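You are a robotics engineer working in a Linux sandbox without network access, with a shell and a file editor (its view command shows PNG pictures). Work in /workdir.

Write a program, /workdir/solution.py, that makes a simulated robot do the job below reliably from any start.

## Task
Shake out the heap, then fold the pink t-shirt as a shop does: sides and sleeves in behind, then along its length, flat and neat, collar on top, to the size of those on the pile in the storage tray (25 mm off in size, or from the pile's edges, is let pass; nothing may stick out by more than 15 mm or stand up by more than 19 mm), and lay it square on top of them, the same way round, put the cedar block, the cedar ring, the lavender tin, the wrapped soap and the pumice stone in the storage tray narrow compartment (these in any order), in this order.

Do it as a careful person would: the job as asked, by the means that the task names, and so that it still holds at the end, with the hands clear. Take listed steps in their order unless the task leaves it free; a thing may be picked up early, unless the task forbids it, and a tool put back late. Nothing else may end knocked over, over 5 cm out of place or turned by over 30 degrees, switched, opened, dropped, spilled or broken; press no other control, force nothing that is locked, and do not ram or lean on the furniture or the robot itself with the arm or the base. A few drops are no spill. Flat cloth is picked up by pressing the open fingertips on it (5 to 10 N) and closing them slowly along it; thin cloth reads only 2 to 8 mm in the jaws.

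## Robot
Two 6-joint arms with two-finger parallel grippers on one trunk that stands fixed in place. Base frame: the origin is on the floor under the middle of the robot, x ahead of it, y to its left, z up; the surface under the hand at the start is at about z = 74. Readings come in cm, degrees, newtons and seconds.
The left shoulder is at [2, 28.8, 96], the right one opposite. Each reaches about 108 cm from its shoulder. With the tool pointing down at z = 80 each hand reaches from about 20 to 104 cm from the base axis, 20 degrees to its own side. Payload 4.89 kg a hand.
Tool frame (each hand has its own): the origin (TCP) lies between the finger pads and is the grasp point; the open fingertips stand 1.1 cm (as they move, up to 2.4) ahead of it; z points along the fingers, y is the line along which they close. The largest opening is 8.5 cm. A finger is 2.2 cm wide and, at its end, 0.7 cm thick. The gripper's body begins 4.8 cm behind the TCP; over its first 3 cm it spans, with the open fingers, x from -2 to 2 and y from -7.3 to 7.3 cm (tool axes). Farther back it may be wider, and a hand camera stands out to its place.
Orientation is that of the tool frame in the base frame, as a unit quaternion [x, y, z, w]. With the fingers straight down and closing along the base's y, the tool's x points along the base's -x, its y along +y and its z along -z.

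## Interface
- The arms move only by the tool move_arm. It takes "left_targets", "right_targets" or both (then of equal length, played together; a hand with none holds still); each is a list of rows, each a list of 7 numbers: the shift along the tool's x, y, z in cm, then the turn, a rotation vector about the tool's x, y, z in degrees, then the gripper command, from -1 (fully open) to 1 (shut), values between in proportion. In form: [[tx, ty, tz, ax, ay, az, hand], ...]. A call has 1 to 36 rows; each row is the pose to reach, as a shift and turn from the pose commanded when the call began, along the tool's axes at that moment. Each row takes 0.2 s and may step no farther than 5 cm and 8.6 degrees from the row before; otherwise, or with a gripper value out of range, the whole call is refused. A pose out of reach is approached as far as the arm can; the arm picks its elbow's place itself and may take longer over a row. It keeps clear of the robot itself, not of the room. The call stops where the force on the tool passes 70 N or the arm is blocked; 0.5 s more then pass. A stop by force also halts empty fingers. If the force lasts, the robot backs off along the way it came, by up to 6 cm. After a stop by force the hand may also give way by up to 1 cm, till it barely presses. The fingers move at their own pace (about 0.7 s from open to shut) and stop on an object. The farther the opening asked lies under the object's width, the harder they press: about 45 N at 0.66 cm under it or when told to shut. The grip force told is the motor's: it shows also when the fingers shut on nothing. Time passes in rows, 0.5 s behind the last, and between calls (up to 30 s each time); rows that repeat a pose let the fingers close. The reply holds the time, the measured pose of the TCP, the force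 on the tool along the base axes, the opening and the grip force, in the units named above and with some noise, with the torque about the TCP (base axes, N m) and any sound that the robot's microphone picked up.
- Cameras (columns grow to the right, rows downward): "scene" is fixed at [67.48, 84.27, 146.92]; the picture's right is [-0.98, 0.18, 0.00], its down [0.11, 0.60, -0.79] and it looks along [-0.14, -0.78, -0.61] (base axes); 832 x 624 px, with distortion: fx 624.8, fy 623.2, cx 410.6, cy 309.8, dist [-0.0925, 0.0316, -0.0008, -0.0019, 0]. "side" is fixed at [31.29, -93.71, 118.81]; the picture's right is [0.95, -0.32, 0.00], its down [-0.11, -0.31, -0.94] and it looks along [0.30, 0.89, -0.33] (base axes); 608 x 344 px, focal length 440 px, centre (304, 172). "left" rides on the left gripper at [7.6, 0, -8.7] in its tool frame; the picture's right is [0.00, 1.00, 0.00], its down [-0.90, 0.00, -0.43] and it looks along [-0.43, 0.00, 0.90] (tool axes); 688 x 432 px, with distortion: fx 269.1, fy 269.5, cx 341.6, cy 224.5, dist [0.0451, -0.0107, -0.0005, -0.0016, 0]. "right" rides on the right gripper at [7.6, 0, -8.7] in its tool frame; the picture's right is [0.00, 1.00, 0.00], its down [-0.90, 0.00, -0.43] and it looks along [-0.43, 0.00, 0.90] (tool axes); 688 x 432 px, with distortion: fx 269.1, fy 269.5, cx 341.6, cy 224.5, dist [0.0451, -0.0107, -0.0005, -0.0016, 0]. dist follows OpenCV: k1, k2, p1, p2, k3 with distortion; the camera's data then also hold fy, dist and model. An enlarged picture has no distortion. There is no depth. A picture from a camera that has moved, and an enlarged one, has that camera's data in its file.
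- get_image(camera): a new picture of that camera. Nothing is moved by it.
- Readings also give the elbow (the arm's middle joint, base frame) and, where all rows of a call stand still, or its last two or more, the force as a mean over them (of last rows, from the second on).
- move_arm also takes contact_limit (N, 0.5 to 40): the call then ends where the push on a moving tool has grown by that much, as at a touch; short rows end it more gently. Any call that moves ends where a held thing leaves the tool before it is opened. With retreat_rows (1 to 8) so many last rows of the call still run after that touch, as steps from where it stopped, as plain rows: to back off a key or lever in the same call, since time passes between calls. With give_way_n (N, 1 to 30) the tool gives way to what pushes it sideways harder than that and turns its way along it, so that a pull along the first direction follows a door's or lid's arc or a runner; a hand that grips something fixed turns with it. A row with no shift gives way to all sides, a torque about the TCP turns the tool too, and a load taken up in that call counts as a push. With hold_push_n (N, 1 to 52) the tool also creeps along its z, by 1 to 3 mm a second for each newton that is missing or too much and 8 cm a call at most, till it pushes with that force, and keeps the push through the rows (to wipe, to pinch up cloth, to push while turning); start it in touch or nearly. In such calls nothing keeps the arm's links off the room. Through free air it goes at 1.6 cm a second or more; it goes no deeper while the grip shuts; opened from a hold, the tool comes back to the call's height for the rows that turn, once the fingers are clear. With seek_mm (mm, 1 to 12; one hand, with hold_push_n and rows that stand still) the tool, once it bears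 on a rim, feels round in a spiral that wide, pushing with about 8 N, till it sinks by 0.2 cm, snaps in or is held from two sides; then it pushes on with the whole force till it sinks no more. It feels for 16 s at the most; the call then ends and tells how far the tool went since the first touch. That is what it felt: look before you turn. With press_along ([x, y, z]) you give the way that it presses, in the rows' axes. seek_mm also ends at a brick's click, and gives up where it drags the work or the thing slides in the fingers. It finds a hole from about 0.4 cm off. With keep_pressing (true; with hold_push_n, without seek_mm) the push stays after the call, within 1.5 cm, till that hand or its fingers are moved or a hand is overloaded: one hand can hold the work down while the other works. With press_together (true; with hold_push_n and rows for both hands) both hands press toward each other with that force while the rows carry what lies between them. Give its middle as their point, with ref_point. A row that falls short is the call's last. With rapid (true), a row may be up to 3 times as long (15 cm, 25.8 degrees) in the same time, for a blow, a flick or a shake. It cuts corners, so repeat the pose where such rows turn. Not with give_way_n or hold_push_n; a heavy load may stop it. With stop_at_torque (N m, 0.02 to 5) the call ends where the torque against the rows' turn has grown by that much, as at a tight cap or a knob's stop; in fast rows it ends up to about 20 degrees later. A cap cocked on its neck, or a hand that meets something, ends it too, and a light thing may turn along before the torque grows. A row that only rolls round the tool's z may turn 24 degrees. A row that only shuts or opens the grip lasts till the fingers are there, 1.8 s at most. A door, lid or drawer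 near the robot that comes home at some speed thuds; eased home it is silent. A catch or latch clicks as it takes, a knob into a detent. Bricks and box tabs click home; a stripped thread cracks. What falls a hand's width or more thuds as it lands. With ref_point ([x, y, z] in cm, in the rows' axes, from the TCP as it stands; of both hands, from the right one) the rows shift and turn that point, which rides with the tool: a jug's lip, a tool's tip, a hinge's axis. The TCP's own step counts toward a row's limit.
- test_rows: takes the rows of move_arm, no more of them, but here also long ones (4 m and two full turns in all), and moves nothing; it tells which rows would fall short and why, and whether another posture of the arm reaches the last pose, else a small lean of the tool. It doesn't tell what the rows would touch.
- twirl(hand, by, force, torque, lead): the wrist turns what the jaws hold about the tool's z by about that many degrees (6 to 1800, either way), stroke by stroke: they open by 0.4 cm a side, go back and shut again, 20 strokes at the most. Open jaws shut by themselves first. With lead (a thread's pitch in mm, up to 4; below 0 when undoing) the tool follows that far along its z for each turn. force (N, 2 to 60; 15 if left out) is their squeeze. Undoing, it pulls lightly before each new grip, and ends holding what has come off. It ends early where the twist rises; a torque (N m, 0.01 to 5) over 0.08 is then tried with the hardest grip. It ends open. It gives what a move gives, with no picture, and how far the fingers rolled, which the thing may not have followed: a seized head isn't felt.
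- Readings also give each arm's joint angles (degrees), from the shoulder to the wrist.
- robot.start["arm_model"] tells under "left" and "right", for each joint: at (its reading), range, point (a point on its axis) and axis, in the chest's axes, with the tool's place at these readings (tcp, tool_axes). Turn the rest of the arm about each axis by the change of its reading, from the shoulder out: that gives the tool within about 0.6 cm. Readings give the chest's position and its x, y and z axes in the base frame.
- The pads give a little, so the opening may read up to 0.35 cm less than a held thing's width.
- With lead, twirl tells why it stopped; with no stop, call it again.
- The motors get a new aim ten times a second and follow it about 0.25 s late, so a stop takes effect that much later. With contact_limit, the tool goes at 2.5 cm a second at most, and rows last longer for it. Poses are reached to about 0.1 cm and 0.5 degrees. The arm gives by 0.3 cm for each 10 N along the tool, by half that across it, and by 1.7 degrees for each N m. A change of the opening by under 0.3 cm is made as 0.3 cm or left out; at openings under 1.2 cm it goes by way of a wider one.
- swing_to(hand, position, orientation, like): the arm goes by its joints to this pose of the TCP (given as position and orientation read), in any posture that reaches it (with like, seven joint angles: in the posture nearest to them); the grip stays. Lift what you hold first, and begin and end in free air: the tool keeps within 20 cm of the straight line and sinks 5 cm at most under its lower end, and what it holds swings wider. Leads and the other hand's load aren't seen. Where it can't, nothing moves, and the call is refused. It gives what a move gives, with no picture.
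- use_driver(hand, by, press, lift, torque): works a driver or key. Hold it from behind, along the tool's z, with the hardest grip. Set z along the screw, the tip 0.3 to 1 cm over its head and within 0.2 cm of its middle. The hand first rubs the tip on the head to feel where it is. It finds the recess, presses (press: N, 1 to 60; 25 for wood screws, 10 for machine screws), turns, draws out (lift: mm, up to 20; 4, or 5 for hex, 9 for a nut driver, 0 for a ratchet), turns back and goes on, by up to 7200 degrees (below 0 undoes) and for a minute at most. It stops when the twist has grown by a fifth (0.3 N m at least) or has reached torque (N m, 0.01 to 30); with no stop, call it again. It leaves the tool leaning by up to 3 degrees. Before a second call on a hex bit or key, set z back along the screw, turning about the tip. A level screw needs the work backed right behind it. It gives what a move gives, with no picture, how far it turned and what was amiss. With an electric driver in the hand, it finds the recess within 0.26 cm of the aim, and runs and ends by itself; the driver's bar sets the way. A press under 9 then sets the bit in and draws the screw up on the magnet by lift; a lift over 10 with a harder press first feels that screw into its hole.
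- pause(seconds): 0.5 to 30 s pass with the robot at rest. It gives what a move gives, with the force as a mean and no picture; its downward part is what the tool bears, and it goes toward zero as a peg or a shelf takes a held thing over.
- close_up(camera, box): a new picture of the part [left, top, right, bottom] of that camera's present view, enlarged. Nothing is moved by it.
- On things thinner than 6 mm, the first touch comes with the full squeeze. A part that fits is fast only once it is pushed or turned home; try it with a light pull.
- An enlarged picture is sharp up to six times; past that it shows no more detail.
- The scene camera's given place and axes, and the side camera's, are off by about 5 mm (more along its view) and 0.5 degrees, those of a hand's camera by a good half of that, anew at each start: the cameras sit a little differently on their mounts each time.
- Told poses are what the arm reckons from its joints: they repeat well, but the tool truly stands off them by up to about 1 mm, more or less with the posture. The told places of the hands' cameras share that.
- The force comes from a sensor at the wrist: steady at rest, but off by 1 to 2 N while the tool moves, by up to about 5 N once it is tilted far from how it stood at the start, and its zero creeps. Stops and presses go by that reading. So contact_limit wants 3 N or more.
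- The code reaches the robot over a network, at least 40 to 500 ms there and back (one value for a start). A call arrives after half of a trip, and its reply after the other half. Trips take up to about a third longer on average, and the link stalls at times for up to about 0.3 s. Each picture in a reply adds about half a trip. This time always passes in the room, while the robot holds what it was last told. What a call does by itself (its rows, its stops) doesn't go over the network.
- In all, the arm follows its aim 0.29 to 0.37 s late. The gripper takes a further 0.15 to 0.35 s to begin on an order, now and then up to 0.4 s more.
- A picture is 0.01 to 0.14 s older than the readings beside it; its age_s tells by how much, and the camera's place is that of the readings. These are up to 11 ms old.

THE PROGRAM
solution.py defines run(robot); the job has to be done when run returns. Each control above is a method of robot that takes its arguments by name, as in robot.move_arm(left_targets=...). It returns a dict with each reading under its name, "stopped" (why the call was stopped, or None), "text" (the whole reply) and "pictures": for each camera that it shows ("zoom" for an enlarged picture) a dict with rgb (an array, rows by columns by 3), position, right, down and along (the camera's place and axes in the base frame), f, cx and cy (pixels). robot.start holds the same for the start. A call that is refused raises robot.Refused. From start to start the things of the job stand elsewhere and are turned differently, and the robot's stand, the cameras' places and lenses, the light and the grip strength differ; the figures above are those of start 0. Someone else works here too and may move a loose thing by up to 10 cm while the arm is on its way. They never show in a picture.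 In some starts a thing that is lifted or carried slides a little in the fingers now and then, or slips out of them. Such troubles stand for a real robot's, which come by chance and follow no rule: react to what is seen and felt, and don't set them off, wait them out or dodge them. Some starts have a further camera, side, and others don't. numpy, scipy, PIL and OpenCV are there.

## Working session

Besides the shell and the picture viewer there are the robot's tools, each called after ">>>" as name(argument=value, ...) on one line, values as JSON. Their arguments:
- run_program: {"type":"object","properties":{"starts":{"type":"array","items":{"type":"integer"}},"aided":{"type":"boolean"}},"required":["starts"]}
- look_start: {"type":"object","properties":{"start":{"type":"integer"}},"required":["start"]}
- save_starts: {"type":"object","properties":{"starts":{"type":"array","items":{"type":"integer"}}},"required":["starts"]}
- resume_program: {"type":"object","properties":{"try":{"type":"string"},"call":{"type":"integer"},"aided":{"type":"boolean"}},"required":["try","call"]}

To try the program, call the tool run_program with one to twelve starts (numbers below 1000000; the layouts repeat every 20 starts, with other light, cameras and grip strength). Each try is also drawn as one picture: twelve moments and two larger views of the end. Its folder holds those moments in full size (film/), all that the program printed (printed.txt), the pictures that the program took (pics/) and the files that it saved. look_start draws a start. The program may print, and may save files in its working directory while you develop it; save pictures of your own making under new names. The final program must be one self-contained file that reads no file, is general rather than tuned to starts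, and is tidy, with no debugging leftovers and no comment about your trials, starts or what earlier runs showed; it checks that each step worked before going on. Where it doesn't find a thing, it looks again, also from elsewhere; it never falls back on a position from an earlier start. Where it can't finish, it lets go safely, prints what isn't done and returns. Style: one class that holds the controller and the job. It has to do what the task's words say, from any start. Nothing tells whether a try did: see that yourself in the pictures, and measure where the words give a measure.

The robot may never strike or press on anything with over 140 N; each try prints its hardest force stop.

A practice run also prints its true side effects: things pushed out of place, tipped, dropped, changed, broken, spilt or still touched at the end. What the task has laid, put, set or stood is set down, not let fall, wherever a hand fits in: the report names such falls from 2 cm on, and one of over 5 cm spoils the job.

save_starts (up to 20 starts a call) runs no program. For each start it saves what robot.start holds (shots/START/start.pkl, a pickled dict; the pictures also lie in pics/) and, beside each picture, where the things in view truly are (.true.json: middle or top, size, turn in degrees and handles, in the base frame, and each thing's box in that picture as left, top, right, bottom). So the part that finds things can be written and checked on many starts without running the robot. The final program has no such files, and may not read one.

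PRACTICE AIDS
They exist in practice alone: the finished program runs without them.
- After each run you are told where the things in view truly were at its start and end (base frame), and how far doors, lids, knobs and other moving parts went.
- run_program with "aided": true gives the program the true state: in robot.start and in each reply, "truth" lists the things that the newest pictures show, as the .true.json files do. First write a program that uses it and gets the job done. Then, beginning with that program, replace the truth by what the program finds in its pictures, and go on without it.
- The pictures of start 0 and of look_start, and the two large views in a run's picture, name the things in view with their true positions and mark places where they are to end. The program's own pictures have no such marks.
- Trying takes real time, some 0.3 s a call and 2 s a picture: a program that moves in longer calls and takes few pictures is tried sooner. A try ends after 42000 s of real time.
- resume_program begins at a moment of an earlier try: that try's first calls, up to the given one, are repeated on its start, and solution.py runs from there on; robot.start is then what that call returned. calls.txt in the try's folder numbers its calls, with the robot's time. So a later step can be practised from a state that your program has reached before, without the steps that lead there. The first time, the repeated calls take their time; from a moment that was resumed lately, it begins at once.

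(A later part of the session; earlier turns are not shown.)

```bash
cd /workdir; ls; ls dev; wc -l dev/*.py
```

```text
dev
pics
runs
shots
solution.py
start0
base.py
col.py
ed.py
kin.py
lg.sh
main.py
main_v1.py
main_v2.py
mock.py
o.png
o2.png
off.py
p1.py
p2.py
p3.py
p4.py
r7.py
rel.py
scenes0.png
scenes1.png
scenes2.png
scenes3.png
surv.py
truth.py
views.py
vis.py
wrap.py
x1.py
x2.py
x3.py
x4.py
x5.py
x6.py
    93 dev/base.py
    15 dev/col.py
     9 dev/ed.py
    35 dev/kin.py
  1141 dev/main.py
   991 dev/main_v1.py
  1054 dev/main_v2.py
   161 dev/mock.py
    32 dev/off.py
    11 dev/p1.py
     7 dev/p2.py
    85 dev/p3.py
    29 dev/p4.py
     9 dev/r7.py
    15 dev/rel.py
     9 dev/surv.py
    19 dev/truth.py
    38 dev/views.py
    34 dev/vis.py
   119 dev/wrap.py
    12 dev/x1.py
    50 dev/x2.py
    31 dev/x3.py
    30 dev/x4.py
    53 dev/x5.py
    87 dev/x6.py
  4169 total
```

```bash
cd /workdir; sed -n 1,420p dev/main.py
```

```text
"""Shake out a t-shirt, fold it, lay it on the pile, and put five small things in the tray.

Lengths are in cm and angles in degrees, in the base frame. A place on the table is x, y, yaw. A hand's
pose is x, y, z of its shut fingertips, its yaw, and how far its fingers lean toward x and toward y.
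A step that does not work raises RuntimeError.
"""
import cv2
import numpy as np
from scipy.ndimage import binary_fill_holes, map_coordinates
from scipy.optimize import minimize
from scipy.spatial.transform import Rotation

SIDE = {"left": 1, "right": -1}
OTHER = {"left": "right", "right": "left"}
INWARD = {"left": -90.0, "right": 90.0}  # the yaw at which a hand's camera looks toward the other hand
OPEN, SHUT = 8.5, 0.0
FINGERTIP = 2.5  # from the TCP to the shut fingertips
CAMERA = np.array([7.6, 0.0, -8.7 - FINGERTIP])  # from the fingertips to the hand's camera, in tool axes
SWIFT, STEADY, GENTLE = 8.0, 4.4, 1.5  # cm a row

TABLE = 74.0
TUB_SIZE, TUB_RIM = (23.2, 29.0), TABLE + 9.0
TRAY_SIZE, TRAY_RIM, TRAY_FLOOR = (41.0, 43.0), TABLE + 3.0, TABLE + 0.5
COMPARTMENT_SIZE, COMPARTMENT_OFFSET = (39.8, 7.8), 17.0
PILE_TOP = TABLE + 4.4
BOARD_TOP = TABLE + 0.8
THINGS = {  # look, length, width, height
    "cedar block": ("cedar", 6.0, 3.0, 2.2),
    "wrapped soap": ("cream", 6.2, 4.0, 2.2),
    "pumice stone": ("speckled", 6.0, 3.8, 2.8),
    "cedar ring": ("cedar", 4.3, 4.3, 1.8),
    "lavender tin": ("purple", 4.8, 4.8, 2.4),
}
RING_WALL = 1.4

# One half of the flat shirt: from the hem toward the collar, and outward from the centre line.
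HEM_CORNER, ARMPIT, SHOULDER, NAPE = (0.4, 23.5), (39.7, 23.8), (61.4, 21.0), (65.1, 0.0)
COLLAR = [NAPE, (65.4, 4.0), (66.7, 7.5), (65.1, 9.3)]
SLEEVE = [SHOULDER, (57.3, 28.4), (50.3, 36.0), (38.3, 28.8)]
CORNER = [(30.0, ARMPIT[1]), HEM_CORNER, (0.0, 0.0), (0.0, -10.0)]
LOOP = 1.1  # the length of cloth that a fold takes up by being round


class ShirtJob:
    """The controller of the two arms, and the job that they do."""

    def __init__(self, robot):
        self.robot = robot
        self.readings = robot.start
        self.opening = {hand: OPEN for hand in SIDE}
        self.holding = set()
        self.near = self.far = self.left_edge = None
        self.tray = self.pile = self.pile_size = None
        self.tub = self.tub_home = None

    # ---------------------------------------------------------------- geometry

    @staticmethod
    def heading(angle):
        return np.array([np.cos(np.radians(angle)), np.sin(np.radians(angle))])

    @staticmethod
    def bearing(vector):
        return float(np.degrees(np.arctan2(vector[1], vector[0])))

    @staticmethod
    def wrap(angle, period, around=0.0):
        return (angle - around + period / 2) % period - period / 2 + around

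    def to_world(self, place, points):
        c, s = self.heading(place[2])
        return np.asarray(points, float) @ [[c, s], [-s, c]] + place[:2]

    def to_local(self, place, points):
        c, s = self.heading(place[2])
        return (np.asarray(points, float)[..., :2] - place[:2]) @ [[c, -s], [s, c]]

    @staticmethod
    def grid(xs, ys, cell=0.25):
        return np.stack(np.meshgrid(np.arange(*xs, cell), np.arange(*ys, cell), indexing="ij"), -1)

    def within(self, place, size, points, margin=0.0):
        return (np.abs(self.to_local(place, points)) < np.divide(size, 2) + margin).all(-1)

    @property
    def tray_edge(self):
        corners = [(TRAY_SIZE[0] / 2 * end, TRAY_SIZE[1] / 2) for end in (1, -1)]
        return self.to_world(self.tray, corners)[:, 1].max()

    @property
    def size(self):
        """The length and width to fold to: those of the pile, whose rounded edges look a little smaller."""
        return self.pile_size + (0.8, 0.3)

    @property
    def middle(self):
        """The y of the middle of the free table between the tray and the left edge."""
        return (self.tray_edge + self.left_edge) / 2

    # ---------------------------------------------------------------- moving

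    @staticmethod
    def axes(pose):
        """The tool's axes in a pose, as the columns of a matrix."""
        lean = Rotation.from_rotvec([pose[5], -pose[4], 0.0], degrees=True)
        return (lean * Rotation.from_euler("yz", [180.0, pose[3]], degrees=True)).as_matrix()

    def shortfall(self, hand, pose):
        """How far a pose lies beyond (above 0) or inside (below 0) the arm's easy reach, and the arm's heading."""
        fingers = self.axes(pose)[:, 2]
        wrist = pose[:3] - fingers * (24.2 + FINGERTIP) - [6.0, 42.0 * SIDE[hand], 96.0]
        radius = max(np.hypot(*wrist[:2]), 13.5)
        angle = np.arctan2(wrist[1], wrist[0]) + SIDE[hand] * np.arcsin(13.4 / radius)
        ahead = np.array([np.cos(angle), np.sin(angle), 0.0])
        link = np.cross(fingers, [-ahead[1], ahead[0], 0.0])
        joint = wrist - 10.0 * link / max(np.linalg.norm(link), 1e-6)
        out = joint @ ahead
        return max(np.hypot(out, joint[2]) - 79.5, 0.0) + min(out - 16.0, 0.0), ahead[:2]

    def pose(self, hand, xy, z, yaw=None, lean=(0.0, 0.0), level=False):
        """Fingers down, or leaning by as much of lean as the arm allows, or leaning as it needs to get there.

        With level, that last lean keeps both fingertips at the same height."""
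        for part in np.linspace(1, 0, 16):
            pose = np.array([xy[0], xy[1], z, INWARD[hand] if yaw is None else yaw, *(part * np.array(lean))])
            if self.shortfall(hand, pose)[0] >= 0:
                break
        while True:
            short, way = self.shortfall(hand, pose)
            if short == 0 or np.linalg.norm(pose[4:]) > (35 if level else 88):
                return pose
            if level:
                way = self.heading(pose[3]) * np.copysign(1.0, way @ self.heading(pose[3]))
            further = np.array([*pose[:4], *(pose[4:] + 1.5 * np.sign(short) * way)])
            if abs(self.shortfall(hand, further)[0]) >= abs(short):
                return pose
            pose = further

    def now(self, hand):
        _, jaws, fingers = Rotation.from_quat(self.readings[hand + "_orientation"]).as_matrix().T
        lean = self.heading(self.bearing(fingers)) * np.degrees(np.arccos(np.clip(-fingers[2], -1, 1)))
        jaws = Rotation.from_rotvec([-lean[1], lean[0], 0.0], degrees=True).apply(jaws)
        yaw = self.wrap(self.bearing(jaws) - 90, 360, -20 * SIDE[hand])
        return np.array([*(self.readings[hand + "_position"] + FINGERTIP * fingers), yaw, *lean])

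    @staticmethod
    def shifted(pose, shift):
        return pose + [*shift, 0.0, 0.0, 0.0]

    @staticmethod
    def drawn_in(opening):
        """How much less far the fingertips reach when they are held apart."""
        return 5.7 - np.sqrt(5.7 ** 2 - (opening / 2 - 0.54) ** 2)

    def raised(self, hand, by):
        now = self.now(hand)
        return self.pose(hand, now[:2], now[2] + by, now[3], now[4:])

    def width(self, hand):
        return self.readings[hand + "_gripper_width"]

    def move(self, *legs, may_stop=False, **options):
        """Go through legs. Each gives poses by hand, and may give openings ("open"), "pace" and least "rows"."""
        hands = [h for h in SIDE if any(h in leg or h in leg.get("open", ()) for leg in legs)]
        tracks = {hand: [np.append(self.now(hand), self.opening[hand])] for hand in hands}
        for leg in legs:
            pace, count, goals = leg.get("pace", STEADY), leg.get("rows", 1), {}
            for hand, track in tracks.items():
                goals[hand] = np.append(leg.get(hand, track[-1][:6]), leg.get("open", {}).get(hand, track[-1][6]))
                change = goals[hand] - track[-1]
                count = max(count, np.linalg.norm(change[:3]) / pace, np.linalg.norm(change[3:6]) / max(1.9 * pace, 6))
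            for hand, track in tracks.items():
                track.extend(np.linspace(track[-1], goals[hand], int(np.ceil(count)) + 1)[1:])
        total = len(tracks[hands[0]]) - 1
        for chunk in np.array_split(np.arange(1, total + 1), int(np.ceil(total / 36))):
            self.send({hand: np.array(track)[chunk] for hand, track in tracks.items()}, options)
            if any(self.width(hand) < 0.1 for hand in self.holding):
                raise RuntimeError("what the hand held has slipped out of its fingers")
            astray = max(np.linalg.norm((self.now(hand) - track[chunk[-1]][:6])[:3]) for hand, track in tracks.items())
            if self.readings["stopped"] or astray > 4:
                if may_stop:
                    return True
                raise RuntimeError(f"the arm was stopped ({self.readings['stopped'] or 'out of reach'})")
        return False

    def send(self, tracks, options):
        targets, rapid = {}, False
        for hand, track in tracks.items():
            poses = np.vstack([self.now(hand), track[:, :6]])
            axes = np.array([self.axes(pose) for pose in poses])
            tcps = poses[:, :3] - FINGERTIP * axes[:, :, 2]
            shifts, turns = (tcps - tcps[0]) @ axes[0], Rotation.from_matrix(axes[0].T @ axes)
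            rapid |= np.linalg.norm(np.diff(shifts, axis=0), axis=1).max() > 4.95
            rapid |= np.degrees((turns[:-1].inv() * turns[1:]).magnitude()).max() > 8.5
            grips = np.clip(1 - 2 * track[:, 6] / OPEN, -1, 1)
            targets[hand + "_targets"] = np.column_stack([shifts[1:], turns[1:].as_rotvec(degrees=True), grips]).tolist()
            self.opening[hand] = track[-1, 6]
        if rapid:
            options = dict(options, rapid=True)
        try:
            self.readings = self.robot.move_arm(**targets, **options)
        except self.robot.Refused as refusal:
            raise RuntimeError(f"a move was refused ({refusal})") from refusal

    def travel(self, **poses):
        """Take empty hands through free air, opening them on the way."""
        self.move({**poses, "pace": SWIFT, "open": {hand: OPEN for hand in poses}}, {})

    def rest(self, hand):
        """A pose on the hand's own side, clear of the work."""
        return self.pose(hand, (48.0, self.middle + 45.0 * SIDE[hand]), TABLE + 42)

    # ---------------------------------------------------------------- seeing

    def camera_over(self, hand, xy, height, yaw=None, back=0.0):
        """The pose that puts the hand's camera over xy, or as near as it gets, the fingers leaning back."""
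        yaw = INWARD[hand] if yaw is None else yaw
        view = np.array([xy[0], xy[1], TABLE + height, yaw, *(-back * self.heading(yaw))])
        for _ in range(30):
            pose = self.shifted(view, -self.axes(view) @ CAMERA)
            short, way = self.shortfall(hand, pose)
            if short == 0:
                break
            view += np.sign(short) * np.array([*(-0.5 * way), 0.0, 0.0, *way])
        return pose

    @staticmethod
    def develop(picture):
        """Add each pixel's redness, blueness and brightness, with the colour cast taken out by the table's wood."""
        picture = {key: np.asarray(value) for key, value in picture.items() if value is not None}
        red, green, blue = cv2.split(np.log(cv2.GaussianBlur(picture["rgb"].astype("f4"), (0, 0), 0.8) + 3))
        redness, blueness = red - green, blue - green
        wood = (blueness < -0.2) & (redness > 0.08) & (redness < 0.42)
        if wood.mean() > 0.03:
            redness -= np.median(redness[wood]) - 0.24
        return dict(picture, tones=cv2.merge([redness, blueness, green]))

    def photo(self, hand):
        return dict(self.develop(self.robot.get_image(camera=hand)["pictures"][hand]), shut=hand in self.holding)

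    def enlarged(self, hand, picture, points, z):
        """A closer picture of the part of this one that shows these points."""
        u, v, _ = self.project(picture, np.asarray(points), z)
        rows, columns = picture["rgb"].shape[:2]
        box = np.clip([u.min(), v.min(), u.max(), v.max()], 0, [columns, rows, columns, rows])
        if min(box[2:] - box[:2]) < 20:
            return picture
        return self.develop(self.robot.close_up(camera=hand, box=[int(edge) for edge in box])["pictures"]["zoom"])

    @staticmethod
    def project(picture, points, z):
        """Pixels of points at height z, and which of them are in view and not behind the fingers."""
        rays = np.concatenate([points, np.broadcast_to(z, points.shape[:-1])[..., None]], -1) - picture["position"]
        depth = np.maximum(rays @ picture["along"], 1e-3)
        x, y = np.clip(rays @ picture["right"] / depth, -2, 2), np.clip(rays @ picture["down"] / depth, -2, 2)
        clear = (y < 0.11) | (y < 0.1 + 0.4 * np.abs(x) if picture.get("shut") else (np.abs(x) < 0.31) & (y < 0.57))
        if "dist" in picture:
            k1, k2, p1, p2, k3 = picture["dist"]
            r = x * x + y * y
            scale = 1 + r * (k1 + r * (k2 + r * k3))
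            x, y = (x * scale + 2 * p1 * x * y + p2 * (r + 2 * x * x),
                    y * scale + 2 * p2 * x * y + p1 * (r + 2 * y * y))
        u, v = picture["cx"] + picture["f"] * x, picture["cy"] + picture.get("fy", picture["f"]) * y
        rows, columns = picture["rgb"].shape[:2]
        return u.astype("f4"), v.astype("f4"), clear & (u >= 0) & (v >= 0) & (u <= columns - 1) & (v <= rows - 1)

    def tones(self, pictures, points, z):
        """The colours at a grid of points, each from the nearest camera that sees it; NaN where none does."""
        tones = np.full(points.shape[:2] + (3,), np.nan, "f4")
        nearest = np.full(points.shape[:2], np.inf)
        for picture in pictures:
            u, v, seen = self.project(picture, points, z)
            distance = np.linalg.norm(points - picture["position"][:2], axis=-1)
            better = seen & (distance < nearest)
            tones[better] = cv2.remap(picture["tones"], u, v, cv2.INTER_LINEAR)[better]
            nearest[better] = distance[better]
        return tones

    @staticmethod
    def coloured(tones, colour):
        red, blue, light = np.moveaxis(tones, -1, 0)
        return {
            "wood": (blue < -0.17) & (red > 0.1) & (red < 0.45) & (light > 3.6),
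            "pale": (np.abs(red - 0.03) < 0.14) & (blue > -0.17) & (blue < 0.1) & (light > 4.2),
            "pink": (red > 0.16) & (blue > -0.05) & (blue < 0.9 * red) & (red - 2 * blue < 0.7) & (light > 3.2),
            "pinkish": (blue > -0.11) & (blue < 0.3) & (light > 3.2) & ((red > 0.1) | (light > 5.42)),
            "slate": (np.abs(red) < 0.15) & (blue > 0.03) & (light < 4.8),
        }[colour]

    @staticmethod
    def likeness(tones, look):
        """How much each point looks like one of the small things, from 0 to 1."""
        def ramp(value, none, full):
            return np.nan_to_num(np.clip((value - none) / (full - none), 0, 1))

        red, blue, light = np.moveaxis(tones, -1, 0)
        if look == "cedar":
            return ramp(red, 0.31, 0.42) * ramp(blue, 0.0, -0.1)
        if look == "purple":
            return ramp(blue, 0.2, 0.33) * ramp(red, 0.0, 0.06)
        if look == "cream":
            brightest = np.percentile(np.nan_to_num(light), 99.5)
            return ramp(blue, -0.04, -0.12) * ramp(red, 0.2, 0.13) * ramp(light - brightest, -0.55, -0.25)
        grain = np.sqrt(np.maximum(cv2.cornerMinEigenVal(np.nan_to_num(light, nan=4.5), 5), 0))
        return ramp(grain, 0.06, 0.12) * ramp(np.abs(red), 0.22, 0.12)

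    @staticmethod
    def patches(mask, smooth=3, close=3):
        """The connected parts of a mask, largest first, without specks or holes."""
        mask = binary_fill_holes(cv2.morphologyEx(mask.astype("u1"), cv2.MORPH_CLOSE, np.ones((close, close), "u1")))
        round_brush = cv2.getStructuringElement(cv2.MORPH_ELLIPSE, (smooth, smooth))
        mask = cv2.morphologyEx(mask.astype("u1"), cv2.MORPH_OPEN, round_brush)
        _, labels, stats, _ = cv2.connectedComponentsWithStats(mask)
        return [labels == 1 + i for i in np.argsort(-stats[1:, cv2.CC_STAT_AREA])[:12]]

    def box_around(self, points, around=0.0):
        """The place and size of the smallest rectangle round points, its yaw within 45 degrees of around."""
        centre, size, angle = cv2.minAreaRect(points.astype("f4"))
        yaw = self.wrap(angle, 90, around)
        return np.array([*centre, yaw]), np.array(size[::-1] if round((yaw - angle) / 90) % 2 else size)

    def long_edges(self, place, cloth):
        """Stations along a folded shirt, short of its ends, and at each its two edges across it."""
        local = self.to_local(place, cloth)
        stations = np.arange(local[:, 0].min() + 3, local[:, 0].max() - 7, 2.0)
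        slices = [local[np.abs(local[:, 0] - station) < 0.5, 1] for station in stations]
        if len(stations) < 8 or min(map(len, slices)) == 0:
            raise RuntimeError("the folded shirt has lost its shape")
        return stations, {-1: np.array([s.min() for s in slices]), 1: np.array([s.max() for s in slices])}

    def measure_fold(self, guess, cloth):
        """The place of the middle of a folded shirt, its yaw as that of guess, and its length and width."""
        stations, edges = self.long_edges(guess, cloth)
        slope, offset = np.polyfit(stations, (edges[1] + edges[-1]) / 2, 1)
        place = np.array([*self.to_world(guess, (0, offset)), guess[2] + np.degrees(np.arctan(slope))])
        along = self.to_local(place, cloth)[:, 0]
        place[:2] = self.to_world(place, ((along.min() + along.max()) / 2, 0))
        return place, np.array([np.ptp(along), np.median(edges[1] - edges[-1])])

    @staticmethod
    def outline(*lines):
        """Points on and beside lines that have the inside on their left, each with its distance outside."""
        marks = []
        for line in lines:
            for start, end in zip(np.array(line[:-1]), np.array(line[1:])):
                length = np.linalg.norm(end - start)
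                outward = np.array([end[1] - start[1], start[0] - end[0]]) / length
                count = max(1, round(length / 2.5))
                for part in (np.arange(count) + 0.5) / count:
                    marks += [(*(start + (end - start) * part + outward * off), off) for off in (-1.0, 0.0, 1.0)]
        return np.array(marks)

    def fit(self, mask, points, outline, guess, shift, turn):
        """The place near guess where an outline lies best on the mask's edge, and each mark's miss there."""
        origin, cell = points[0, 0], points[1, 0, 0] - points[0, 0, 0]
        outside, inside = (cv2.distanceTransform(m.astype("u1"), cv2.DIST_L2, 5) for m in (~mask, mask))
        distance = np.where(mask, 0.5 - inside, outside - 0.5) * cell

        def misses(place, offsets=0.0, order=1):
            cells = (self.to_world(place, outline[:, :2]) + offsets - origin) / cell
            return map_coordinates(distance, np.moveaxis(cells, -1, 0), order=order, mode="nearest") - outline[:, 2]

        steps = np.linspace(-shift, shift, 2 * int(np.ceil(shift / 1.5)) + 1)
        offsets = np.stack(np.meshgrid(steps, steps), -1).reshape(-1, 1, 2)
        trials = []
        for yaw in guess[2] + np.linspace(-turn, turn, 2 * int(np.ceil(turn / 4)) + 1):
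            costs = np.minimum(np.abs(misses(np.array([*guess[:2], yaw]), offsets, 0)), 3.0).mean(1)
            trials.append((costs.min(), *(guess[:2] + offsets[costs.argmin(), 0]), yaw))
        start = np.array(min(trials)[1:])
        simplex = start + np.vstack([np.zeros(3), np.diag([1.0, 1.0, 2.0])])
        best = minimize(lambda place: np.minimum(np.abs(misses(place)), 1.5).mean(), start, method="Nelder-Mead",
                        options={"initial_simplex": simplex, "xatol": 0.03, "fatol": 1e-3}).x
        return best, misses(best)

    @staticmethod
    def corners(size):
        return np.array([(-1, -1), (1, -1), (1, 1), (-1, 1), (-1, -1)]) * size / 2

    def relief(self, pictures, points, levels, window):
        """Heights from two pictures: at each point the level where they agree best, and how well they do."""
        scores = []
        for z in levels:
            first, second = (self.tones([picture], points, z)[..., 2] for picture in pictures)
            both = np.isfinite(first + second)
            first, second = (np.where(both, view, 4.5) for view in (first, second))
            first, second = (view - cv2.GaussianBlur(view, (0, 0), window / 2) for view in (first, second))
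            common, one, two = (cv2.GaussianBlur(product, (0, 0), window / 2)
                                for product in (first * second, first * first, second * second))
            scores.append(both * common / np.sqrt(one * two + 1e-10))
        return np.asarray(levels)[np.argmax(scores, 0)], np.max(scores, 0)

    # ---------------------------------------------------------------- the table, the tray and the tub

    def survey(self):
        """Find the table's edges, the pile with its tray, and the tub."""
        points, pictures = self.grid((5, 125), (-100, 85), 0.5), []
        for left, right, x in ((52, -42, 55), (32, -56, 55), (60, -28, 62)):
            self.travel(left=self.pose("left", (x, left), TABLE + 56), right=self.pose("right", (x, right), TABLE + 56))
            pictures += [self.photo(hand) for hand in SIDE]
            if len(pictures) > 2 and self.read_survey(pictures, points):
                self.find_tray()
                return
        raise RuntimeError("the table and the pile in its tray are not found")

    def read_survey(self, pictures, points):
        tops = self.patches(self.coloured(self.tones(pictures, points, TABLE), "wood"), smooth=5, close=1)
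        if not tops:
            return False
        top = points[tops[0]]
        self.near, self.far = np.percentile(top[top[:, 1] > 0, 0], [0.3, 99.7])
        self.left_edge = np.percentile(top[:, 1], 99.9)
        over_table = (points[..., 0] > self.near) & (points[..., 0] < self.far) & (points[..., 1] < self.left_edge)
        for patch in self.patches(self.coloured(self.tones(pictures, points, PILE_TOP), "pink") & over_table):
            place, size = self.box_around(points[patch])
            if 800 < size.prod() < 1500 and patch.sum() * 0.25 > 0.83 * size.prod():
                self.pile = place
                break
        else:
            return False
        beside_tray = over_table & (points[..., 1] > self.pile[1] + 38)
```

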